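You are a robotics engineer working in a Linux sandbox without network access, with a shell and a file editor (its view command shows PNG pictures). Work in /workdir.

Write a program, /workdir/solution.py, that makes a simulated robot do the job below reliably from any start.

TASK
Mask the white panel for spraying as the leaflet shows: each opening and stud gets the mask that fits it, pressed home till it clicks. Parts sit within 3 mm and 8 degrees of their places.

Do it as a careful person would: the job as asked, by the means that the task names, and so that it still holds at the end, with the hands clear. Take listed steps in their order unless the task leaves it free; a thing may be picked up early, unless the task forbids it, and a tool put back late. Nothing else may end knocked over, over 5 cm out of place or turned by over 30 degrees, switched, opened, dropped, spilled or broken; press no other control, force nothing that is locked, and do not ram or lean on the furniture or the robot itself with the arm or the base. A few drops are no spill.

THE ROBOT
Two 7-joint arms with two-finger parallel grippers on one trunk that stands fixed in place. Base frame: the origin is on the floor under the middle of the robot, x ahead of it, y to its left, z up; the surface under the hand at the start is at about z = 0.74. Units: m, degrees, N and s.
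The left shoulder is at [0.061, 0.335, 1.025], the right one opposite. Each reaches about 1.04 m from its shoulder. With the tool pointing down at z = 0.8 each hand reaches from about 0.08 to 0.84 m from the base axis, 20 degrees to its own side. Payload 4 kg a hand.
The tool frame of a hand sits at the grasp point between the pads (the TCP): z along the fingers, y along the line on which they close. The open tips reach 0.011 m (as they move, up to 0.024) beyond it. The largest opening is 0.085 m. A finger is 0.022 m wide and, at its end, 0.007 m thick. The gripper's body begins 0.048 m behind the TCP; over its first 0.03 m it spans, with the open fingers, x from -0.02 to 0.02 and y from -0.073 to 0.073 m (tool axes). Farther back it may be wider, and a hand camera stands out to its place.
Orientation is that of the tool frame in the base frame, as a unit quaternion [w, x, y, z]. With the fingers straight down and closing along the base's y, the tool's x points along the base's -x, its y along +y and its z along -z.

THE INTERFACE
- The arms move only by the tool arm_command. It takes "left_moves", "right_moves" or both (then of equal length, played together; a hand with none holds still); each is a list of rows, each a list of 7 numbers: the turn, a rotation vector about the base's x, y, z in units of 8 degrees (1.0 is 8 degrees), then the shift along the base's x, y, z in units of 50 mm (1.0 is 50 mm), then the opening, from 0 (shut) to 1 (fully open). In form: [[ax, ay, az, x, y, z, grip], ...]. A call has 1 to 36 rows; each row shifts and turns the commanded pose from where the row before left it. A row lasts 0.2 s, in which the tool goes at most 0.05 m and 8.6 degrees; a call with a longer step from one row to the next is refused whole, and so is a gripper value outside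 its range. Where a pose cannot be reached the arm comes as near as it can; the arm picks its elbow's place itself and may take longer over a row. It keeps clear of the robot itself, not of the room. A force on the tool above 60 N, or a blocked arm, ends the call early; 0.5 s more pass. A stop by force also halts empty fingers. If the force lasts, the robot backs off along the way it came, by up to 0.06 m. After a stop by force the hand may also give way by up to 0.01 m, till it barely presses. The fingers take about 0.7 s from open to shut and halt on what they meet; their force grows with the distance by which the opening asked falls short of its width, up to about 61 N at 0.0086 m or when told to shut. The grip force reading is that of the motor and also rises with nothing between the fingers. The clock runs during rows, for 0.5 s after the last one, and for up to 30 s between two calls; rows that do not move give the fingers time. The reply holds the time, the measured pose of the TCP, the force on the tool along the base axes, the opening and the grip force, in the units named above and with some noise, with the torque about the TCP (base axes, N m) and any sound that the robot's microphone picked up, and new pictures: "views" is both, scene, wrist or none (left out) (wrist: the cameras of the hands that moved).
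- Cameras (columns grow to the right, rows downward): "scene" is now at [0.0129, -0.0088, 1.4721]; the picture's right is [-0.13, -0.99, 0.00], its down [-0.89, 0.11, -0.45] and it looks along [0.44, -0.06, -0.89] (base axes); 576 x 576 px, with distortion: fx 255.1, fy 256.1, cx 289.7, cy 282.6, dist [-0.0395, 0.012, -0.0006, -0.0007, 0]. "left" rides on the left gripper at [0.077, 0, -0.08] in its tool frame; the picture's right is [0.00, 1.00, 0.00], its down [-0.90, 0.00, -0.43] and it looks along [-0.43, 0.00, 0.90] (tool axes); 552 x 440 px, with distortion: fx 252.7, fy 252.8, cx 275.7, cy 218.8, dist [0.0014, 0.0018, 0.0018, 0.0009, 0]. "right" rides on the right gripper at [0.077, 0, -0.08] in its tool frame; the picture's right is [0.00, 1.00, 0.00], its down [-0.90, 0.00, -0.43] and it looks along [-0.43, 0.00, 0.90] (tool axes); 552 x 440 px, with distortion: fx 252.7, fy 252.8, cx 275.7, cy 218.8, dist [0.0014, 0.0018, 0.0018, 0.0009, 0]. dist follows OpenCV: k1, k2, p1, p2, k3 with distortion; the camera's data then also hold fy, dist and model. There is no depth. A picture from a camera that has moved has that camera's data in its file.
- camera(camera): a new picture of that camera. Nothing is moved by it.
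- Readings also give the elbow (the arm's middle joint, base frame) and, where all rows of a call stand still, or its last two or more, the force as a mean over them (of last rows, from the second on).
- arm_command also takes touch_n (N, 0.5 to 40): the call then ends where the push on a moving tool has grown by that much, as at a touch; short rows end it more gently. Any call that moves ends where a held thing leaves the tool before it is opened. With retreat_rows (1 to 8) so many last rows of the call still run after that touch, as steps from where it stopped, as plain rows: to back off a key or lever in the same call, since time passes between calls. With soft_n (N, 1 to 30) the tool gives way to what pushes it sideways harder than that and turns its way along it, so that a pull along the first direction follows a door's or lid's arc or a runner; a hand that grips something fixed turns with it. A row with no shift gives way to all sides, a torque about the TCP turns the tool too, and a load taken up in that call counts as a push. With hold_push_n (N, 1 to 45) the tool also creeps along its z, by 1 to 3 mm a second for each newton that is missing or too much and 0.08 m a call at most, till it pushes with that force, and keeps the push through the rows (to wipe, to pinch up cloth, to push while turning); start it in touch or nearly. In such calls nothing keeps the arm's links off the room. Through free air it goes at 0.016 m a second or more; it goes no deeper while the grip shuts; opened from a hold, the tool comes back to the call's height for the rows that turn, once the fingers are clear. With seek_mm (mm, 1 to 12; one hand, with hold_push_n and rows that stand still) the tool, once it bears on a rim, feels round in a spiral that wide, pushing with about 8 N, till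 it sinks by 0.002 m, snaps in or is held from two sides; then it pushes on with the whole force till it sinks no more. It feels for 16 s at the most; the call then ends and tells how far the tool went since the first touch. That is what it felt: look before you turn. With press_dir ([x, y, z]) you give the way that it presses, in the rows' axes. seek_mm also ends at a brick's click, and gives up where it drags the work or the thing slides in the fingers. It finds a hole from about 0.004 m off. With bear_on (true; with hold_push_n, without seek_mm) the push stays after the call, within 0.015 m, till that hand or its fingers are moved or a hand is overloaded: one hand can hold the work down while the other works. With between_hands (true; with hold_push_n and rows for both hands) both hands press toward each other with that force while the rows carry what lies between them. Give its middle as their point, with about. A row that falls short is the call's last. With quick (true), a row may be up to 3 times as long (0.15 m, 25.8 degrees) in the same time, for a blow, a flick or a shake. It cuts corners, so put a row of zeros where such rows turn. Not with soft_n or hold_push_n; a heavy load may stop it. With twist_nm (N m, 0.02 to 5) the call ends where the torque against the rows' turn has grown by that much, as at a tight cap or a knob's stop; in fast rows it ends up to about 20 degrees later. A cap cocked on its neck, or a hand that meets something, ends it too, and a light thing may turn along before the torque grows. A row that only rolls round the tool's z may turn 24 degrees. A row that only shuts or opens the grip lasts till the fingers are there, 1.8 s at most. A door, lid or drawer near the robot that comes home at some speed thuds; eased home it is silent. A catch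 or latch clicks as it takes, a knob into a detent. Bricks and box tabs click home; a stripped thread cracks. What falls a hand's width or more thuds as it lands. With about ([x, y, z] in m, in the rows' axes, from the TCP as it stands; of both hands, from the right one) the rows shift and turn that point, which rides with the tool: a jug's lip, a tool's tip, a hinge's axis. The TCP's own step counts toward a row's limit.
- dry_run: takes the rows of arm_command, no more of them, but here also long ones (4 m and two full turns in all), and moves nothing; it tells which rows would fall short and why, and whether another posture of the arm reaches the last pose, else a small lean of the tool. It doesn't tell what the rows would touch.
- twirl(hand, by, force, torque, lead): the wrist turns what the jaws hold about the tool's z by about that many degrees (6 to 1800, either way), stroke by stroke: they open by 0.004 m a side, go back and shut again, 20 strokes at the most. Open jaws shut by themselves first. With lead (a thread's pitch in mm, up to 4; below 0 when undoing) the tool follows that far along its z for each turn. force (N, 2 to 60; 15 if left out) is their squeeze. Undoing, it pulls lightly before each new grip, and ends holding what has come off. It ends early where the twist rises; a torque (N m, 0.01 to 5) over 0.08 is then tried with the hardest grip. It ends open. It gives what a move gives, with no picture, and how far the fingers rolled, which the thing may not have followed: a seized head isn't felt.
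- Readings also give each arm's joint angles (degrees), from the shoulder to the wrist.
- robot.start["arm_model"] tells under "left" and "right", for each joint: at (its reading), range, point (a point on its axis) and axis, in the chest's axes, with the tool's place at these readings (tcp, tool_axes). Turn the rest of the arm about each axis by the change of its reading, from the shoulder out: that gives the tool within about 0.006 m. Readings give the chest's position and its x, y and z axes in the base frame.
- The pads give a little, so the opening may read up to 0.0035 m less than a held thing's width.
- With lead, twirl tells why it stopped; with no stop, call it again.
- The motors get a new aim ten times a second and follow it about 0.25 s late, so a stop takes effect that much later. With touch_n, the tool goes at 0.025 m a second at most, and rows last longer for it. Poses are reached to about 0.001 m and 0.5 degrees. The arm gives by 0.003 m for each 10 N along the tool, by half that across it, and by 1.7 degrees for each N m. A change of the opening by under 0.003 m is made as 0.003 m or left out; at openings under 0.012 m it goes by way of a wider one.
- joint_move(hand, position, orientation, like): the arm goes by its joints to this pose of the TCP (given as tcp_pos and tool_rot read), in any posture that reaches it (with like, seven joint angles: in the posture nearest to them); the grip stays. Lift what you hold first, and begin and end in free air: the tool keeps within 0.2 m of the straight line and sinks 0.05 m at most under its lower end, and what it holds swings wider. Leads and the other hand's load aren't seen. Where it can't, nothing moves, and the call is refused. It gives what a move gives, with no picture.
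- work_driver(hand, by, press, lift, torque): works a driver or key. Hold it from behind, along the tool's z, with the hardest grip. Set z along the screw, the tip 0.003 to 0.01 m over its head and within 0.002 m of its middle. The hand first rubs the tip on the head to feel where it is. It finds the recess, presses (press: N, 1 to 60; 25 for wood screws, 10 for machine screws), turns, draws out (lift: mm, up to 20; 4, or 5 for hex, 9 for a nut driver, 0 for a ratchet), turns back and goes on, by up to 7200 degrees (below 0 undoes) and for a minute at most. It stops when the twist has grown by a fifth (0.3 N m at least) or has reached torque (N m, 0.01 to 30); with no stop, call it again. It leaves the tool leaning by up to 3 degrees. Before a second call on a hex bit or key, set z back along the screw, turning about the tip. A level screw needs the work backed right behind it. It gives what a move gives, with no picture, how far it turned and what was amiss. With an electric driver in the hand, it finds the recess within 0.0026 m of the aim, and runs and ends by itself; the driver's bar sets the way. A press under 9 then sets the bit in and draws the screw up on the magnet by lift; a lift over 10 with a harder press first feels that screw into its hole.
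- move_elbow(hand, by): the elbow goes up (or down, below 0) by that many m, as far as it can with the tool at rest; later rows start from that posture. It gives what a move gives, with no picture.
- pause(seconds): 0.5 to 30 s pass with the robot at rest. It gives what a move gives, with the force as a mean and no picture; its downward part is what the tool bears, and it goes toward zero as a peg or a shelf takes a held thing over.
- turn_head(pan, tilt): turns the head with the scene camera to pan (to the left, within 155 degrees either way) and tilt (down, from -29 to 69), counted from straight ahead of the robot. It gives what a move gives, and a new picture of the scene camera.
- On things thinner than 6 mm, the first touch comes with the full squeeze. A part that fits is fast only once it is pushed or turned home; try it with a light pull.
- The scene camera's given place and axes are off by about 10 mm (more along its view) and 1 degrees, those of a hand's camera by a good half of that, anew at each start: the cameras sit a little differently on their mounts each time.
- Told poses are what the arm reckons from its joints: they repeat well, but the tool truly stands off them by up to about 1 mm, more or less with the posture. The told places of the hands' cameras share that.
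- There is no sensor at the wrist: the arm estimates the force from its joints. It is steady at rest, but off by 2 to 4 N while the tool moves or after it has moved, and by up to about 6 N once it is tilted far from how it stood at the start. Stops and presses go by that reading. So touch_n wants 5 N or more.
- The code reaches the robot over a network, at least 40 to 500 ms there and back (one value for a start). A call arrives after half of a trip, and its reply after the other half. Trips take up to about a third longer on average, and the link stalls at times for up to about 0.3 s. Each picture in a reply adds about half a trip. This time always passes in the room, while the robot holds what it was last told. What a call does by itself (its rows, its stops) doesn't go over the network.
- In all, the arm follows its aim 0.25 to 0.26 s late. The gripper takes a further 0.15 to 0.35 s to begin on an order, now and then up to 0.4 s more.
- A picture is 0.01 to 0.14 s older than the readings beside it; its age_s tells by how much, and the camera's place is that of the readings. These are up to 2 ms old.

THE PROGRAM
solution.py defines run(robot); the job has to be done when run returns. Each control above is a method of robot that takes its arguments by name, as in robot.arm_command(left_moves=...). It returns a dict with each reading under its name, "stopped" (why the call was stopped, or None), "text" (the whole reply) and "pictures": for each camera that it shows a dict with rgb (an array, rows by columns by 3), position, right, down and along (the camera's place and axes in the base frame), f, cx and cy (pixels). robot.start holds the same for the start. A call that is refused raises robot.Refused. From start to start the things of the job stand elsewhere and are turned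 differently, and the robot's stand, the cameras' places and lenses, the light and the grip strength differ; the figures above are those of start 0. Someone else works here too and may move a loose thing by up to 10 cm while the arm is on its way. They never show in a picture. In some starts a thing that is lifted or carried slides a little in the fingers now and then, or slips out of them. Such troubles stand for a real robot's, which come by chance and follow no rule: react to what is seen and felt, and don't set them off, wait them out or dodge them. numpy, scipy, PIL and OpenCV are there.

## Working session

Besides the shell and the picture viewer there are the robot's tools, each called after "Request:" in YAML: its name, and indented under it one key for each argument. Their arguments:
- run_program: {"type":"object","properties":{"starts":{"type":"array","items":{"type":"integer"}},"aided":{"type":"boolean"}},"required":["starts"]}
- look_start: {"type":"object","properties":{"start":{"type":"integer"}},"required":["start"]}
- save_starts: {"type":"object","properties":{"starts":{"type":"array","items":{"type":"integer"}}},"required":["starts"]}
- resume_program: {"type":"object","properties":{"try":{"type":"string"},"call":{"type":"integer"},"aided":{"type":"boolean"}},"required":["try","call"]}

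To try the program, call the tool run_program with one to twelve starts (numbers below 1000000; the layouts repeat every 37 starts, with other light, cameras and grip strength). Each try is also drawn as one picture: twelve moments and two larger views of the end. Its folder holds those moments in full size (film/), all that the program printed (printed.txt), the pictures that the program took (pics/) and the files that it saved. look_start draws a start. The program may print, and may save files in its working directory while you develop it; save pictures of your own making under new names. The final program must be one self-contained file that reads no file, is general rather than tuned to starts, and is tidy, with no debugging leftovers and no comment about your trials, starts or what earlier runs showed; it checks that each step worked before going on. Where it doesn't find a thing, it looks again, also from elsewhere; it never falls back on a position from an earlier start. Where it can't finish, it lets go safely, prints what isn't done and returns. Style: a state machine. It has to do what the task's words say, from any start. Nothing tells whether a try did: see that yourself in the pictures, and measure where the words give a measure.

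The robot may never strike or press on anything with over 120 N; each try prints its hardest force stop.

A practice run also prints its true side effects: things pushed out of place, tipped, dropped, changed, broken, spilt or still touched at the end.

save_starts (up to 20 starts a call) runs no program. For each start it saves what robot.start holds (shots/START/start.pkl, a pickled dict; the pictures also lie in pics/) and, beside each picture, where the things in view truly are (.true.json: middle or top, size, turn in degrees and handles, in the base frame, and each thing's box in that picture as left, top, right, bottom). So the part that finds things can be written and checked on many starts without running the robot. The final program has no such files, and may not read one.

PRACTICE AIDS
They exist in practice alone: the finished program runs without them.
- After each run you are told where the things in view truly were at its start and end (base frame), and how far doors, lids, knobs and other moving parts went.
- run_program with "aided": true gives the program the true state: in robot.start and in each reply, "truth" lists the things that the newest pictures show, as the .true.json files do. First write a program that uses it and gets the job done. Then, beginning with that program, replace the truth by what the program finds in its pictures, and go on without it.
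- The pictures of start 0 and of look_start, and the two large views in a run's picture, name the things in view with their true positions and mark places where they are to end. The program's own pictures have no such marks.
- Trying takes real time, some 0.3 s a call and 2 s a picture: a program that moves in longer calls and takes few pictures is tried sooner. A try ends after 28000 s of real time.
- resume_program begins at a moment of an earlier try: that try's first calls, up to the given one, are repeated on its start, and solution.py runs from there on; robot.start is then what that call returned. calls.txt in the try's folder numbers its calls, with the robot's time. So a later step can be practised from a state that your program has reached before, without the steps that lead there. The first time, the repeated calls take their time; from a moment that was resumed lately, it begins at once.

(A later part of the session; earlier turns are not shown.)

Request:
run_program:
  starts: [407,408,409,410,411,412,413,414,415,416,430,440]

```text
start 407: the program ran to its end; ended at 972 s after 513 calls; force stops 0; side effects: none; picture: runs/058_start407/film.png
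truly, at the start (base frame, m): window mask middle [0.461, 0.229, 0.755], turned -7.0 degrees; slot mask middle [0.573, 0.2, 0.748], turned 142.0 degrees; slot mask middle [0.462, -0.034, 0.748], turned 155.0 degrees; large masking plug middle [0.517, -0.2, 0.757], turned -166.0 degrees; medium masking plug middle [0.481, -0.298, 0.749], turned 148.0 degrees; medium masking plug middle [0.455, -0.448, 0.749], turned -46.0 degrees; masking cap middle [0.46, -0.358, 0.746], turned 169.0 degrees; masking cap middle [0.433, -0.228, 0.746], turned -61.0 degrees; masking cap middle [0.624, -0.272, 0.76], turned 42.0 degrees; small masking plug middle [0.461, 0.048, 0.747], turned -74.0 degrees; small masking plug middle [0.687, 0.24, 0.747], turned 166.0 degrees; small masking plug middle [0.498, -0.08, 0.747], turned 177.0 degrees; small masking plug middle [0.441, -0.134, 0.747], turned -179.0 degrees; retaining ring middle [0.54, -0.51, 0.748], turned 90.0 degrees; sample cover middle [0.535, 0.36, 0.755], turned 0.0 degrees; clogged nozzle middle [0.65, -0.537, 0.762], turned 90.0 degrees
truly, at the end (base frame, m): window mask middle [0.661, -0.07, 0.79], turned 90.0 degrees; slot mask middle [0.625, -0.182, 0.79], turned -91.0 degrees; slot mask middle [0.625, -0.018, 0.79], turned -90.0 degrees; large masking plug middle [0.661, -0.144, 0.79], turned -150.0 degrees; medium masking plug middle [0.595, -0.088, 0.79], turned 27.0 degrees; medium masking plug middle [0.589, -0.048, 0.79], turned -148.0 degrees; masking cap middle [0.579, -0.124, 0.794], turned -135.0 degrees; masking cap middle [0.617, -0.138, 0.794], turned 169.0 degrees; masking cap middle [0.579, -0.158, 0.794], turned 0.0 degrees; small masking plug middle [0.577, -0.194, 0.79], turned -36.0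 degrees; small masking plug middle [0.673, -0.194, 0.79], turned 136.0 degrees; small masking plug middle [0.673, -0.006, 0.79], turned -121.0 degrees; small masking plug middle [0.577, -0.006, 0.79], turned -125.0 degrees; brown mailer right inner wall middle [0.415, 0.443, 0.741], turned to 0.0 degrees (shut 90.0, open 0.0); brown mailer right wall top middle [0.415, 0.475, 0.741], turned to 0.0 degrees (shut 90.0, open 0.0); brown mailer right outer wall middle [0.415, 0.508, 0.741], turned to -0.0 degrees (shut 90.0, open 0.0)
truly, parts that move: brown mailer right inner wall turns from 90 (shut) to 0 (open) degrees: 0 at the start, 0 to 0 on the way, 0 at the end; brown mailer right wall top turns from 90 (shut) to 0 (open) degrees: 0 at the start, 0 to 0 on the way, 0 at the end; brown mailer right outer wall turns from 90 (shut) to 0 (open) degrees: -0 at the start, -0 to -0 on the way, -0 at the end
seat: the window mask didn't go in

start 408: the program ran to its end; ended at 1020 s after 553 calls; force stops 0; side effects: none; picture: runs/058_start408/film.png
truly, at the start (base frame, m): window mask middle [0.44, 0.268, 0.755], turned 116.0 degrees; slot mask middle [0.458, 0.144, 0.748], turned 4.0 degrees; slot mask middle [0.605, 0.326, 0.748], turned 130.0 degrees; large masking plug middle [0.704, -0.35, 0.757], turned -23.0 degrees; medium masking plug middle [0.534, -0.127, 0.749], turned -128.0 degrees; medium masking plug middle [0.496, -0.056, 0.749], turned -93.0 degrees; masking cap middle [0.492, -0.291, 0.746], turned -74.0 degrees; masking cap middle [0.529, 0.001, 0.746], turned -156.0 degrees; masking cap middle [0.47, -0.105, 0.746], turned -61.0 degrees; small masking plug middle [0.537, 0.099, 0.747], turned 71.0 degrees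; small masking plug middle [0.539, 0.062, 0.747], turned 109.0 degrees; small masking plug middle [0.468, 0.06, 0.747], turned 179.0 degrees; small masking plug middle [0.505, 0.292, 0.747], turned 145.0 degrees; retaining ring middle [0.54, -0.41, 0.748], turned 90.0 degrees; sample cover middle [0.535, 0.46, 0.755], turned 0.0 degrees; clogged nozzle middle [0.65, -0.437, 0.762], turned 90.0 degrees
truly, at the end (base frame, m): window mask middle [0.661, 0.03, 0.79], turned 90.0 degrees; slot mask middle [0.625, 0.082, 0.79], turned -90.0 degrees; slot mask middle [0.625, -0.082, 0.79], turned -90.0 degrees; large masking plug middle [0.661, -0.044, 0.79], turned -19.0 degrees; medium masking plug middle [0.589, 0.052, 0.79], turned -168.0 degrees; medium masking plug middle [0.595, 0.012, 0.79], turned -138.0 degrees; masking cap middle [0.579, -0.024, 0.794], turned 9.0 degrees; masking cap middle [0.617, -0.038, 0.794], turned -133.0 degrees; small masking plug middle [0.577, 0.094, 0.79], turned -136.0 degrees; small masking plug middle [0.577, -0.094, 0.79], turned -163.0 degrees; small masking plug middle [0.673, -0.094, 0.79], turned 160.0 degrees; small masking plug middle [0.673, 0.094, 0.79], turned -158.0 degrees; sample cover middle [0.535, 0.46, 0.755], turned 0.0 degrees; retaining ring middle [0.54, -0.41, 0.748], turned 90.0 degrees; brown mailer right inner wall middle [0.415, 0.543, 0.741], turned to 0.0 degrees (shut 90.0, open 0.0); air cap middle [0.54, -0.49, 0.758], turned -90.0 degrees
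truly, parts that move: brown mailer right inner wall turns from 90 (shut) to 0 (open) degrees: 0 at the start, 0 to 0 on the way, 0 at the end; brown mailer right wall top turns from 90 (shut) to 0 (open) degrees: 0 at the start, 0 to 0 on the way, 0 at the end; brown mailer right lid wing turns from 90 (shut) to 0 (open) degrees: 0 at the start, 0 to 0 on the way, 0 at the end
pick: the fingers missed the slot mask

start 409: the program ran to its end; ended at 1042 s after 495 calls; force stops 0; side effects: none; picture: runs/058_start409/film.png
truly, at the start (base frame, m): window mask middle [0.397, 0.103, 0.755], turned 58.0 degrees; slot mask middle [0.611, 0.196, 0.748], turned 74.0 degrees; slot mask middle [0.743, 0.172, 0.748], turned -60.0 degrees; large masking plug middle [0.419, -0.272, 0.757], turned -31.0 degrees; medium masking plug middle [0.479, -0.07, 0.749], turned 41.0 degrees; medium masking plug middle [0.404, -0.36, 0.749], turned -127.0 degrees; masking cap middle [0.423, -0.112, 0.746], turned -151.0 degrees; masking cap middle [0.629, -0.391, 0.746], turned -93.0 degrees; masking cap middle [0.562, -0.285, 0.76], turned -21.0 degrees; small masking plug middle [0.684, 0.215, 0.747], turned 6.0 degrees; small masking plug middle [0.45, -0.157, 0.747], turned -63.0 degrees; small masking plug middle [0.503, 0.197, 0.747], turned -42.0 degrees; small masking plug middle [0.483, 0.025, 0.747], turned 126.0 degrees; sample cover middle [0.485, 0.36, 0.755], turned 0.0 degrees; leaflet middle [0.79, -0.145, 0.873], turned -90.0 degrees; retaining ring middle [0.49, -0.51, 0.748], turned 90.0 degrees
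truly, at the end (base frame, m): window mask middle [0.611, -0.07, 0.79], turned 90.0 degrees; slot mask middle [0.575, -0.182, 0.79], turned -91.0 degrees; slot mask middle [0.575, -0.018, 0.79], turned -91.0 degrees; large masking plug middle [0.611, -0.144, 0.79], turned 147.0 degrees; medium masking plug middle [0.545, -0.088, 0.79], turned -61.0 degrees; medium masking plug middle [0.539, -0.048, 0.79], turned 46.0 degrees; masking cap middle [0.529, -0.158, 0.794], turned -146.0 degrees; masking cap middle [0.567, -0.138, 0.794], turned 177.0 degrees; masking cap middle [0.529, -0.124, 0.794], turned -146.0 degrees; small masking plug middle [0.623, -0.194, 0.79], turned -32.0 degrees; small masking plug middle [0.623, -0.006, 0.79], turned -148.0 degrees; small masking plug middle [0.527, -0.006, 0.79], turned -28.0 degrees; small masking plug middle [0.527, -0.194, 0.79], turned 162.0 degrees; sample cover middle [0.485, 0.36, 0.755], turned 0.0 degrees; brown mailer right inner wall middle [0.365, 0.443, 0.741], turned to 0.0 degrees (shut 90.0, open 0.0); brown mailer right wall top middle [0.365, 0.475, 0.741], turned to 0.0 degrees (shut 90.0, open 0.0)
truly, parts that move: brown mailer right inner wall turns from 90 (shut) to 0 (open) degrees: 0 at the start, 0 to 0 on the way, 0 at the end; brown mailer right wall top turns from 90 (shut) to 0 (open) degrees: 0 at the start, 0 to 0 on the way, 0 at the end

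start 410: the program ran to its end; ended at 965 s after 496 calls; force stops 0; side effects: none; picture: runs/058_start410/film.png
truly, at the start (base frame, m): window mask middle [0.794, 0.329, 0.755], turned 118.0 degrees; slot mask middle [0.401, 0.363, 0.748], turned -68.0 degrees; slot mask middle [0.571, 0.389, 0.748], turned 29.0 degrees; large masking plug middle [0.621, -0.101, 0.757], turned -6.0 degrees; medium masking plug middle [0.572, -0.291, 0.749], turned -17.0 degrees; medium masking plug middle [0.395, -0.232, 0.749], turned -162.0 degrees; masking cap middle [0.514, -0.28, 0.746], turned -3.0 degrees; masking cap middle [0.634, -0.253, 0.746], turned -178.0 degrees; masking cap middle [0.43, 0.089, 0.746], turned -47.0 degrees; small masking plug middle [0.405, 0.214, 0.747], turned -39.0 degrees; small masking plug middle [0.414, -0.07, 0.747], turned -5.0 degrees; small masking plug middle [0.474, -0.036, 0.747], turned 104.0 degrees; small masking plug middle [0.481, 0.349, 0.747], turned 29.0 degrees; retaining ring middle [0.49, -0.36, 0.748], turned 90.0 degrees
truly, at the end (base frame, m): window mask middle [0.611, 0.08, 0.79], turned -90.0 degrees; slot mask middle [0.575, 0.132, 0.79], turned -90.0 degrees; slot mask middle [0.575, -0.032, 0.79], turned -90.0 degrees; large masking plug middle [0.611, 0.006, 0.79], turned -1.0 degrees; medium masking plug middle [0.545, 0.062, 0.79], turned 31.0 degrees; medium masking plug middle [0.539, 0.102, 0.79], turned 119.0 degrees; masking cap middle [0.529, 0.026, 0.794], turned 37.0 degrees; masking cap middle [0.529, -0.008, 0.794], turned 129.0 degrees; masking cap middle [0.567, 0.012, 0.794], turned -24.0 degrees; small masking plug middle [0.623, -0.044, 0.79], turned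 -26.0 degrees; small masking plug middle [0.623, 0.144, 0.79], turned -152.0 degrees; small masking plug middle [0.527, 0.144, 0.79], turned 168.0 degrees; small masking plug middle [0.527, -0.044, 0.79], turned 163.0 degrees; air cap middle [0.49, -0.44, 0.758], turned -90.0 degrees; retaining ring middle [0.49, -0.36, 0.748], turned 90.0 degrees; sample cover middle [0.485, 0.51, 0.755], turned 0.0 degrees
truly, parts that move: brown mailer right inner wall turns from 90 (shut) to 0 (open) degrees: 0 at the start, 0 to 0 on the way, 0 at the end; brown mailer right wall top turns from 90 (shut) to 0 (open) degrees: 0 at the start, 0 to 0 on the way, 0 at the end

start 411: the program ran to its end; ended at 1160 s after 558 calls; force stops 0; side effects: none; picture: runs/058_start411/film.png
truly, at the start (base frame, m): window mask middle [0.555, 0.178, 0.755], turned -90.0 degrees; slot mask middle [0.631, -0.026, 0.748], turned -125.0 degrees; slot mask middle [0.732, 0.264, 0.748], turned -24.0 degrees; large masking plug middle [0.735, -0.373, 0.757], turned -75.0 degrees; medium masking plug middle [0.638, -0.355, 0.749], turned -117.0 degrees; medium masking plug middle [0.615, -0.137, 0.749], turned 176.0 degrees; masking cap middle [0.546, -0.328, 0.746], turned 157.0 degrees; masking cap middle [0.82, -0.301, 0.746], turned 84.0 degrees; masking cap middle [0.627, -0.077, 0.746], turned -105.0 degrees; small masking plug middle [0.53, 0.025, 0.747], turned 82.0 degrees; small masking plug middle [0.573, 0.095, 0.747], turned -103.0 degrees; small masking plug middle [0.573, -0.078, 0.747], turned -116.0 degrees; small masking plug middle [0.581, 0.049, 0.747], turned -12.0 degrees; retaining ring middle [0.64, -0.46, 0.748], turned 90.0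 degrees; air cap middle [0.64, -0.54, 0.758], turned -90.0 degrees; clogged nozzle middle [0.75, -0.487, 0.762], turned 90.0 degrees
truly, at the end (base frame, m): window mask middle [0.761, -0.02, 0.79], turned 90.0 degrees; slot mask middle [0.725, 0.032, 0.79], turned -90.0 degrees; slot mask middle [0.725, -0.132, 0.79], turned 90.0 degrees; large masking plug middle [0.761, -0.094, 0.79], turned -153.0 degrees; medium masking plug middle [0.695, -0.038, 0.79], turned 16.0 degrees; medium masking plug middle [0.689, 0.002, 0.79], turned 29.0 degrees; masking cap middle [0.679, -0.074, 0.794], turned -158.0 degrees; masking cap middle [0.717, -0.088, 0.794], turned -7.0 degrees; masking cap middle [0.679, -0.108, 0.794], turned 85.0 degrees; small masking plug middle [0.773, 0.044, 0.79], turned -77.0 degrees; small masking plug middle [0.677, -0.144, 0.79], turned 149.0 degrees; small masking plug middle [0.677, 0.044, 0.79], turned -149.0 degrees; small masking plug middle [0.773, -0.144, 0.79], turned -43.0 degrees; brown mailer right inner wall middle [0.515, 0.494, 0.741], turned to 0.0 degrees (shut 90.0, open 0.0); brown mailer right front ear middle [0.428, 0.564, 0.741], turned to -0.0 degrees (shut 90.0, open 0.0); brown mailer right wall top middle [0.515, 0.525, 0.741], turned to 0.0 degrees (shut 90.0, open 0.0)
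truly, parts that move: brown mailer right inner wall turns from 90 (shut) to 0 (open) degrees: 0 at the start, 0 to 0 on the way, 0 at the end; brown mailer right front ear turns from 90 (shut) to 0 (open) degrees: -0 at the start, -0 to -0 on the way, -0 at the end; brown mailer right lid wing turns from 90 (shut) to 0 (open) degrees: 0 at the start, 0 to 0 on the way, 0 at the end; brown mailer right back ear turns from 90 (shut) to 0 (open) degrees: 0 at the start, 0 to 0 on the way, 0 at the end; brown mailer right wall top turns from 90 (shut) to 0 (open) degrees: 0 at the start, 0 to 0 on the way, 0 at the end; brown mailer right outer wall turns from 90 (shut) to 0 (open) degrees: -0 at the start, -0 to -0 on the way, -0 at the end
seat: the cap doesn't show between the fingers
pick: the fingers missed the small plug

start 412: the program ran to its end; ended at 948 s after 502 calls; force stops 0; side effects: none; picture: runs/058_start412/film.png
truly, at the start (base frame, m): window mask middle [0.486, 0.332, 0.755], turned 39.0 degrees; slot mask middle [0.403, 0.103, 0.748], turned 110.0 degrees; slot mask middle [0.713, 0.323, 0.748], turned 171.0 degrees; large masking plug middle [0.434, -0.267, 0.757], turned -130.0 degrees; medium masking plug middle [0.481, 0.052, 0.749], turned -57.0 degrees; medium masking plug middle [0.427, -0.102, 0.749], turned 30.0 degrees; masking cap middle [0.612, -0.148, 0.746], turned -81.0 degrees; masking cap middle [0.455, -0.021, 0.746], turned 180.0 degrees; masking cap middle [0.537, -0.158, 0.746], turned 0.0 degrees; small masking plug middle [0.479, 0.111, 0.747], turned 121.0 degrees; small masking plug middle [0.483, -0.031, 0.747], turned 137.0 degrees; small masking plug middle [0.387, 0.197, 0.747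], turned -133.0 degrees; small masking plug middle [0.666, 0.207, 0.747], turned 52.0 degrees; sample cover middle [0.485, 0.46, 0.755], turned 0.0 degrees; retaining ring middle [0.49, -0.41, 0.748], turned 90.0 degrees; clogged nozzle middle [0.6, -0.437, 0.762], turned 90.0 degrees
truly, at the end (base frame, m): window mask middle [0.611, 0.03, 0.79], turned 90.0 degrees; slot mask middle [0.575, -0.082, 0.79], turned -90.0 degrees; slot mask middle [0.575, 0.082, 0.79], turned -90.0 degrees; large masking plug middle [0.611, -0.044, 0.79], turned 21.0 degrees; medium masking plug middle [0.539, 0.052, 0.79], turned -38.0 degrees; medium masking plug middle [0.545, 0.012, 0.79], turned 19.0 degrees; masking cap middle [0.529, -0.024, 0.794], turned 142.0 degrees; masking cap middle [0.567, -0.038, 0.794], turned -128.0 degrees; masking cap middle [0.529, -0.058, 0.794], turned -172.0 degrees; small masking plug middle [0.623, 0.094, 0.79], turned -126.0 degrees; small masking plug middle [0.527, 0.094, 0.79], turned 18.0 degrees; small masking plug middle [0.623, -0.094, 0.79], turned 148.0 degrees; small masking plug middle [0.527, -0.094, 0.79], turned 106.0 degrees; sample cover middle [0.485, 0.46, 0.755], turned 0.0 degrees; retaining ring middle [0.49, -0.41, 0.748], turned 90.0 degrees; air cap middle [0.49, -0.49, 0.758], turned -90.0 degrees
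truly, parts that move: brown mailer right inner wall turns from 90 (shut) to 0 (open) degrees: 0 at the start, 0 to 0 on the way, 0 at the end; brown mailer right wall top turns from 90 (shut) to 0 (open) degrees: 0 at the start, 0 to 0 on the way, 0 at the end

start 413: the program ran to its end; ended at 1117 s after 512 calls; force stops 0; side effects: none; picture: runs/058_start413/film.png
truly, at the start (base frame, m): window mask middle [0.728, 0.293, 0.755], turned 89.0 degrees; slot mask middle [0.421, 0.31, 0.748], turned 23.0 degrees; slot mask middle [0.458, -0.072, 0.748], turned 75.0 degrees; large masking plug middle [0.653, -0.156, 0.758], turned -113.0 degrees; medium masking plug middle [0.66, -0.069, 0.749], turned 53.0 degrees; medium masking plug middle [0.528, -0.299, 0.749], turned 11.0 degrees; masking cap middle [0.406, -0.229, 0.746], turned 0.0 degrees; masking cap middle [0.656, -0.293, 0.746], turned -129.0 degrees; masking cap middle [0.447, -0.017, 0.746], turned 171.0 degrees; small masking plug middle [0.443, 0.02, 0.747], turned -65.0 degrees; small masking plug middle [0.492, 0.29, 0.747], turned 163.0 degrees; small masking plug middle [0.394, 0.013, 0.747], turned 47.0 degrees; small masking plug middle [0.379, 0.171, 0.747], turned -76.0 degrees; retaining ring middle [0.49, -0.41, 0.748], turned 90.0 degrees; sample cover middle [0.485, 0.46, 0.755], turned 0.0 degrees; clogged nozzle middle [0.6, -0.437, 0.762], turned 90.0 degrees
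truly, at the end (base frame, m): window mask middle [0.611, 0.03, 0.79], turned 90.0 degrees; slot mask middle [0.575, -0.082, 0.79], turned -90.0 degrees; slot mask middle [0.575, 0.082, 0.79], turned 90.0 degrees; large masking plug middle [0.611, -0.044, 0.79], turned 133.0 degrees; medium masking plug middle [0.539, 0.052, 0.79], turned -139.0 degrees; medium masking plug middle [0.545, 0.012, 0.79], turned 44.0 degrees; masking cap middle [0.567, -0.038, 0.794], turned 30.0 degrees; masking cap middle [0.529, -0.058, 0.794], turned 172.0 degrees; masking cap middle [0.529, -0.024, 0.794], turned 135.0 degrees; small masking plug middle [0.527, 0.094, 0.79], turned -32.0 degrees; small masking plug middle [0.623, 0.094, 0.79], turned 137.0 degrees; small masking plug middle [0.623, -0.094, 0.79], turned 148.0 degrees; small masking plug middle [0.527, -0.094, 0.79], turned -31.0 degrees; sample cover middle [0.485, 0.46, 0.755], turned 0.0 degrees; retaining ring middle [0.49, -0.41, 0.748], turned 90.0 degrees; air cap middle [0.49, -0.49, 0.758], turned -90.0 degrees
truly, parts that move: brown mailer right inner wall turns from 90 (shut) to 0 (open) degrees: 0 at the start, 0 to 0 on the way, 0 at the end; brown mailer right wall top turns from 90 (shut) to 0 (open) degrees: 0 at the start, 0 to 0 on the way, 0 at the end
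hand over: stopped in row 27 (right hand): the held thing left the tool; the commanded pose is now the measured one

start 414: the program ran to its end; ended at 1130 s after 615 calls; force stops 0; side effects: none; picture: runs/058_start414/film.png
truly, at the start (base frame, m): window mask middle [0.722, 0.318, 0.755], turned 78.0 degrees; slot mask middle [0.659, 0.302, 0.748], turned 51.0 degrees; slot mask middle [0.707, 0.156, 0.748], turned 20.0 degrees; large masking plug middle [0.465, 0.019, 0.757], turned -179.0 degrees; medium masking plug middle [0.537, -0.031, 0.749], turned 115.0 degrees; medium masking plug middle [0.465, -0.144, 0.749], turned -106.0 degrees; masking cap middle [0.61, -0.317, 0.746], turned 106.0 degrees; masking cap middle [0.435, -0.235, 0.746], turned -167.0 degrees; small masking plug middle [0.525, 0.027, 0.747], turned -160.0 degrees; small masking plug middle [0.479, 0.243, 0.747], turned 17.0 degrees; small masking plug middle [0.593, 0.332, 0.747], turned 97.0 degrees; small masking plug middle [0.433, 0.242, 0.747], turned 124.0 degrees; retaining ring middle [0.54, -0.41, 0.748], turned 90.0 degrees
truly, at the end (base frame, m): window mask middle [0.661, 0.03, 0.79], turned 90.0 degrees; slot mask middle [0.625, 0.082, 0.79], turned -90.0 degrees; slot mask middle [0.625, -0.082, 0.79], turned -90.0 degrees; large masking plug middle [0.661, -0.044, 0.79], turned -70.0 degrees; medium masking plug middle [0.589, 0.052, 0.79], turned -161.0 degrees; medium masking plug middle [0.595, 0.012, 0.79], turned -144.0 degrees; masking cap middle [0.617, -0.038, 0.794], turned -38.0 degrees; masking cap middle [0.579, -0.058, 0.794], turned -82.0 degrees; masking cap middle [0.579, -0.024, 0.794], turned -136.0 degrees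; small masking plug middle [0.673, 0.094, 0.79], turned -138.0 degrees; small masking plug middle [0.673, -0.094, 0.79], turned 153.0 degrees; small masking plug middle [0.577, 0.094, 0.79], turned 148.0 degrees; small masking plug middle [0.577, -0.094, 0.79], turned 139.0 degrees; sample cover middle [0.535, 0.46, 0.755], turned 0.0 degrees; retaining ring middle [0.54, -0.41, 0.748], turned 90.0 degrees; brown mailer right inner wall middle [0.415, 0.543, 0.741], turned to 0.0 degrees (shut 90.0, open 0.0)
truly, parts that move: brown mailer right inner wall turns from 90 (shut) to 0 (open) degrees: 0 at the start, 0 to 0 on the way, 0 at the end; brown mailer right wall top turns from 90 (shut) to 0 (open) degrees: 0 at the start, 0 to 0 on the way, 0 at the end; brown mailer right outer wall turns from 90 (shut) to 0 (open) degrees: -0 at the start, -0 to -0 on the way, -0 at the end
hand over: stopped in row 19 (right hand): the held thing left the tool; the commanded pose is now the measured one
seat: stopped in row 22 (left hand): the held thing left the tool; the commanded pose is now the measured one

start 415: the program ran to its end; ended at 1278 s after 609 calls; force stops 0; side effects: none; picture: runs/058_start415/film.png
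truly, at the start (base frame, m): window mask middle [0.771, 0.307, 0.755], turned -112.0 degrees; slot mask middle [0.486, 0.066, 0.748], turned -157.0 degrees; slot mask middle [0.644, 0.303, 0.748], turned 63.0 degrees; large masking plug middle [0.657, -0.294, 0.758], turned -9.0 degrees; medium masking plug middle [0.451, -0.035, 0.749], turned -31.0 degrees; medium masking plug middle [0.487, -0.303, 0.749], turned 157.0 degrees; masking cap middle [0.505, -0.086, 0.746], turned 4.0 degrees; masking cap middle [0.509, -0.016, 0.746], turned 175.0 degrees; masking cap middle [0.515, -0.197, 0.76], turned -169.0 degrees; small masking plug middle [0.44, 0.173, 0.747], turned -171.0 degrees; small masking plug middle [0.67, 0.204, 0.753], turned 72.0 degrees; small masking plug middle [0.656, 0.14, 0.747], turned 76.0 degrees; small masking plug middle [0.599, 0.158, 0.747], turned -12.0 degrees; retaining ring middle [0.54, -0.41, 0.748], turned 90.0 degrees; sample cover middle [0.535, 0.46, 0.755], turned 0.0 degrees; leaflet middle [0.821, -0.017, 0.873], turned -90.0 degrees
truly, at the end (base frame, m): window mask middle [0.661, 0.03, 0.79], turned 90.0 degrees; slot mask middle [0.625, -0.082, 0.79], turned -90.0 degrees; slot mask middle [0.625, 0.082, 0.79], turned 90.0 degrees; large masking plug middle [0.661, -0.044, 0.79], turned 46.0 degrees; medium masking plug middle [0.595, 0.012, 0.79], turned -148.0 degrees; medium masking plug middle [0.589, 0.052, 0.79], turned -139.0 degrees; masking cap middle [0.579, -0.024, 0.794], turned 99.0 degrees; masking cap middle [0.617, -0.038, 0.794], turned -166.0 degrees; masking cap middle [0.579, -0.058, 0.794], turned -78.0 degrees; small masking plug middle [0.673, -0.094, 0.79], turned 153.0 degrees;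 small masking plug middle [0.673, 0.094, 0.79], turned 98.0 degrees; small masking plug middle [0.577, -0.094, 0.79], turned 82.0 degrees; small masking plug middle [0.577, 0.094, 0.79], turned -138.0 degrees; sample cover middle [0.535, 0.46, 0.755], turned 0.0 degrees; retaining ring middle [0.54, -0.41, 0.748], turned 90.0 degrees; brown mailer right inner wall middle [0.415, 0.543, 0.741], turned to 0.0 degrees (shut 90.0, open 0.0)
truly, parts that move: brown mailer right inner wall turns from 90 (shut) to 0 (open) degrees: 0 at the start, 0 to 0 on the way, 0 at the end; brown mailer right wall top turns from 90 (shut) to 0 (open) degrees: 0 at the start, 0 to 0 on the way, 0 at the end
hand over: stopped in row 6 (right hand): the held thing left the tool; the commanded pose is now the measured one
hand over: stopped in row 8 (right hand): the held thing left the tool; the commanded pose is now the measured one

start 416: the program ran to its end; ended at 1315 s after 587 calls; force stops 0; side effects: none; picture: runs/058_start416/film.png
truly, at the start (base frame, m): window mask middle [0.481, 0.283, 0.755], turned -176.0 degrees; slot mask middle [0.481, 0.017, 0.748], turned -115.0 degrees; slot mask middle [0.395, 0.252, 0.748], turned -101.0 degrees; large masking plug middle [0.388, -0.202, 0.757], turned 111.0 degrees; medium masking plug middle [0.449, -0.146, 0.749], turned -129.0 degrees; medium masking plug middle [0.51, -0.39, 0.749], turned 86.0 degrees; masking cap middle [0.532, -0.252, 0.76], turned 172.0 degrees; masking cap middle [0.426, -0.274, 0.746], turned 57.0 degrees; masking cap middle [0.648, -0.361, 0.746], turned -88.0 degrees; small masking plug middle [0.433, 0.138, 0.747], turned 65.0 degrees; small masking plug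 middle [0.696, 0.207, 0.747], turned -136.0 degrees; small masking plug middle [0.418, -0.087, 0.747], turned -138.0 degrees; small masking plug middle [0.562, 0.303, 0.747], turned -111.0 degrees; sample cover middle [0.485, 0.41, 0.755], turned 0.0 degrees; leaflet middle [0.776, -0.067, 0.873], turned -90.0 degrees; brown mailer right inner wall middle [0.365, 0.493, 0.741], turned to 0.0 degrees (shut 90.0, open 0.0)
truly, at the end (base frame, m): window mask middle [0.611, -0.02, 0.79], turned 90.0 degrees; slot mask middle [0.575, -0.132, 0.79], turned -90.0 degrees; slot mask middle [0.575, 0.032, 0.79], turned -90.0 degrees; large masking plug middle [0.611, -0.094, 0.79], turned -140.0 degrees; medium masking plug middle [0.539, 0.002, 0.79], turned 123.0 degrees; medium masking plug middle [0.545, -0.038, 0.79], turned -135.0 degrees; masking cap middle [0.529, -0.074, 0.794], turned -81.0 degrees; masking cap middle [0.529, -0.108, 0.794], turned 37.0 degrees; masking cap middle [0.567, -0.088, 0.794], turned -143.0 degrees; small masking plug middle [0.527, -0.144, 0.79], turned 163.0 degrees; small masking plug middle [0.527, 0.044, 0.79], turned 153.0 degrees; small masking plug middle [0.623, 0.044, 0.79], turned -144.0 degrees; small masking plug middle [0.623, -0.144, 0.79], turned 149.0 degrees; sample cover middle [0.485, 0.41, 0.755], turned 0.0 degrees; retaining ring middle [0.49, -0.46, 0.748], turned 90.0 degrees; brown mailer right inner wall middle [0.365, 0.493, 0.741], turned to 0.0 degrees (shut 90.0, open 0.0)
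truly, parts that move: brown mailer right inner wall turns from 90 (shut) to 0 (open) degrees: 0 at the start, 0 to 0 on the way, 0 at the end; brown mailer right wall top turns from 90 (shut) to 0 (open) degrees: 0 at the start, 0 to 0 on the way, 0 at the end; brown mailer right front ear turns from 90 (shut) to 0 (open) degrees: -0 at the start, -0 to -0 on the way, -0 at the end; brown mailer right outer wall turns from 90 (shut) to 0 (open) degrees: -0 at the start, -0 to -0 on the way, -0 at the end
pick: the fingers missed the large plug
hand over: stopped in row 1 (right hand): the held thing left the tool; the commanded pose is now the measured one
seat: the cap doesn't show between the fingers
hand over: stopped in row 30 (right hand): the held thing left the tool; the commanded pose is now the measured one

start 430: the program ran to its end; ended at 1082 s after 544 calls; force stops 0; side effects: none; picture: runs/058_start430/film.png
truly, at the start (base frame, m): window mask middle [0.474, 0.317, 0.755], turned 97.0 degrees; slot mask middle [0.45, 0.233, 0.748], turned 117.0 degrees; slot mask middle [0.464, 0.164, 0.748], turned -161.0 degrees; large masking plug middle [0.531, -0.04, 0.757], turned 176.0 degrees; medium masking plug middle [0.713, -0.278, 0.749], turned 18.0 degrees; medium masking plug middle [0.467, -0.31, 0.749], turned 152.0 degrees; masking cap middle [0.515, -0.341, 0.746], turned 139.0 degrees; masking cap middle [0.679, -0.332, 0.746], turned 13.0 degrees; masking cap middle [0.475, -0.167, 0.746], turned 77.0 degrees; small masking plug middle [0.76, 0.278, 0.747], turned -19.0 degrees; small masking plug middle [0.712, -0.084, 0.747], turned 95.0 degrees; small masking plug middle [0.675, 0.216, 0.75], turned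 180.0 degrees; small masking plug middle [0.591, 0.144, 0.747], turned 164.0 degrees; sample cover middle [0.535, 0.46, 0.755], turned 0.0 degrees; retaining ring middle [0.54, -0.41, 0.748], turned 90.0 degrees; clogged nozzle middle [0.65, -0.437, 0.762], turned 90.0 degrees
truly, at the end (base frame, m): window mask middle [0.661, 0.03, 0.79], turned 90.0 degrees; slot mask middle [0.625, -0.082, 0.79], turned -90.0 degrees; slot mask middle [0.625, 0.082, 0.79], turned 90.0 degrees; large masking plug middle [0.661, -0.044, 0.79], turned -66.0 degrees; medium masking plug middle [0.589, 0.052, 0.79], turned 138.0 degrees; medium masking plug middle [0.595, 0.012, 0.79], turned -165.0 degrees; masking cap middle [0.617, -0.038, 0.794], turned -166.0 degrees; masking cap middle [0.579, -0.024, 0.794], turned 51.0 degrees; masking cap middle [0.579, -0.058, 0.794], turned -51.0 degrees; small masking plug middle [0.673, -0.094, 0.79], turned -62.0 degrees; small masking plug middle [0.577, -0.094, 0.79], turned 162.0 degrees; small masking plug middle [0.673, 0.094, 0.79], turned -163.0 degrees; small masking plug middle [0.577, 0.094, 0.79], turned 157.0 degrees; sample cover middle [0.535, 0.46, 0.755], turned 0.0 degrees; retaining ring middle [0.54, -0.41, 0.748], turned 90.0 degrees; brown mailer right inner wall middle [0.415, 0.543, 0.741], turned to 0.0 degrees (shut 90.0, open 0.0)
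truly, parts that move: brown mailer right inner wall turns from 90 (shut) to 0 (open) degrees: 0 at the start, 0 to 0 on the way, 0 at the end; brown mailer right wall top turns from 90 (shut) to 0 (open) degrees: 0 at the start, 0 to 0 on the way, 0 at the end; brown mailer right outer wall turns from 90 (shut) to 0 (open) degrees: -0 at the start, -0 to -0 on the way, -0 at the end
seat: stopped in row 19 (left hand): the held thing left the tool; the commanded pose is now the measured one

start 440: the program ran to its end; ended at 1613 s after 901 calls; force stops 0; side effects: none; picture: runs/058_start440/film.png
truly, at the start (base frame, m): window mask middle [0.566, 0.349, 0.755], turned -2.0 degrees; slot mask middle [0.595, 0.116, 0.748], turned -99.0 degrees; slot mask middle [0.757, 0.302, 0.748], turned -156.0 degrees; large masking plug middle [0.61, 0.044, 0.757], turned 177.0 degrees; medium masking plug middle [0.823, 0.122, 0.749], turned 27.0 degrees; medium masking plug middle [0.706, -0.321, 0.749], turned 29.0 degrees; masking cap middle [0.563, 0.014, 0.746], turned -49.0 degrees; masking cap middle [0.602, -0.106, 0.746], turned 31.0 degrees; masking cap middle [0.565, -0.243, 0.746], turned -145.0 degrees; small masking plug middle [0.773, 0.22, 0.75], turned -104.0 degrees; small masking plug middle [0.544, 0.1, 0.747], turned -4.0 degrees; small masking plug middle [0.577, -0.066, 0.747], turned 19.0 degrees; small masking plug middle [0.567, 0.167, 0.747], turned 58.0 degrees; sample cover middle [0.635, 0.46, 0.755], turned 0.0 degrees; brown mailer right inner wall middle [0.515, 0.543, 0.741], turned to 0.0 degrees (shut 90.0, open 0.0); brown mailer right wall top middle [0.515, 0.575, 0.741], turned to 0.0 degrees (shut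 90.0, open 0.0)
truly, at the end (base frame, m): window mask middle [0.761, 0.03, 0.79], turned -90.0 degrees; slot mask middle [0.725, -0.082, 0.79], turned -90.0 degrees; slot mask middle [0.725, 0.082, 0.79], turned -90.0 degrees; large masking plug middle [0.761, -0.044, 0.79], turned 85.0 degrees; medium masking plug middle [0.695, 0.012, 0.79], turned 102.0 degrees; medium masking plug middle [0.689, 0.052, 0.79], turned -156.0 degrees; masking cap middle [0.679, -0.058, 0.794], turned -23.0 degrees; masking cap middle [0.679, -0.024, 0.794], turned 9.0 degrees; masking cap middle [0.717, -0.038, 0.794], turned -148.0 degrees; small masking plug middle [0.773, 0.22, 0.75], turned -104.0 degrees; small masking plug middle [0.677, -0.094, 0.79], turned 152.0 degrees; small masking plug middle [0.677, 0.094, 0.79], turned 31.0 degrees; small masking plug middle [0.773, -0.094, 0.79], turned -76.0 degrees; brown mailer right inner wall middle [0.515, 0.543, 0.741], turned to 0.0 degrees (shut 90.0, open 0.0); brown mailer right wall top middle [0.515, 0.575, 0.741], turned to 0.0 degrees (shut 90.0, open 0.0); brown mailer right front ear middle [0.428, 0.614, 0.741], turned to -0.0 degrees (shut 90.0, open 0.0)
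truly, parts that move: brown mailer right inner wall turns from 90 (shut) to 0 (open) degrees: 0 at the start, 0 to 0 on the way, 0 at the end; brown mailer right wall top turns from 90 (shut) to 0 (open) degrees: 0 at the start, 0 to 0 on the way, 0 at the end; brown mailer right lid wing turns from 90 (shut) to 0 (open) degrees: 0 at the start, 0 to 0 on the way, 0 at the end; brown mailer right front ear turns from 90 (shut) to 0 (open) degrees: -0 at the start, -0 to -0 on the way, -0 at the end
hand over: stopped in row 19 (left hand): the held thing left the tool; the commanded pose is now the measured one
choose: no room for the fingers round the small plug
choose: no room for the fingers round the small plug
choose: no room for the fingers round the small plug
choose: no room for the fingers round the small plug
choose: no room for the fingers round the small plug
choose: no room for the fingers round the small plug
choose: no room for the fingers round the small plug
choose: no room for the fingers round the small plug
choose: no room for the fingers round the small plug
choose: no room for the fingers round the small plug
choose: no room for the fingers round the small plug
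choose: no room for the fingers round the small plug
choose: no room for the fingers round the small plug
choose: no room for the fingers round the small plug
choose: no room for the fingers round the small plug
choose: no room for the fingers round the small plug
choose: no room for the fingers round the small plug
choose: no room for the fingers round the small plug
choose: no room for the fingers round the small plug
choose: no room for the fingers round the small plug
choose: no room for the fingers round the small plug
not done: 1 x small plug
```

```bash
cd /workdir && md5sum solution.py dev/final_v5.py && ls && ls runs 2>/dev/null | tail -20; cat dev/last.py
```

```text
ddac0f61f4559c5bfdd6e72fb56e41a7  solution.py
ddac0f61f4559c5bfdd6e72fb56e41a7  dev/final_v5.py
dev
pics
runs
shots
solution.py
src
start0
055_start395
056_start380
056_start383
056_start386
056_start390
056_start391
056_start394
057_start390
058_start407
058_start408
058_start409
058_start410
058_start411
058_start412
058_start413
058_start414
058_start415
058_start416
058_start430
058_start440
import sys, glob, cv2, numpy as np
rows=[]
for d in sys.argv[1:]:
    fs=sorted(glob.glob('/workdir/runs/%s/pics/*.png'%d), key=lambda f:int(f.split('/')[-1].split('_')[0]))[-2:]
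    rows.append(np.hstack([cv2.putText(cv2.resize(cv2.imread(f),None,fx=1.5,fy=1.5,interpolation=cv2.INTER_CUBIC),d,(5,20),0,0.7,(0,0,255),2) for f in fs]))
cv2.imwrite('/tmp/last.png',np.vstack(rows))
```

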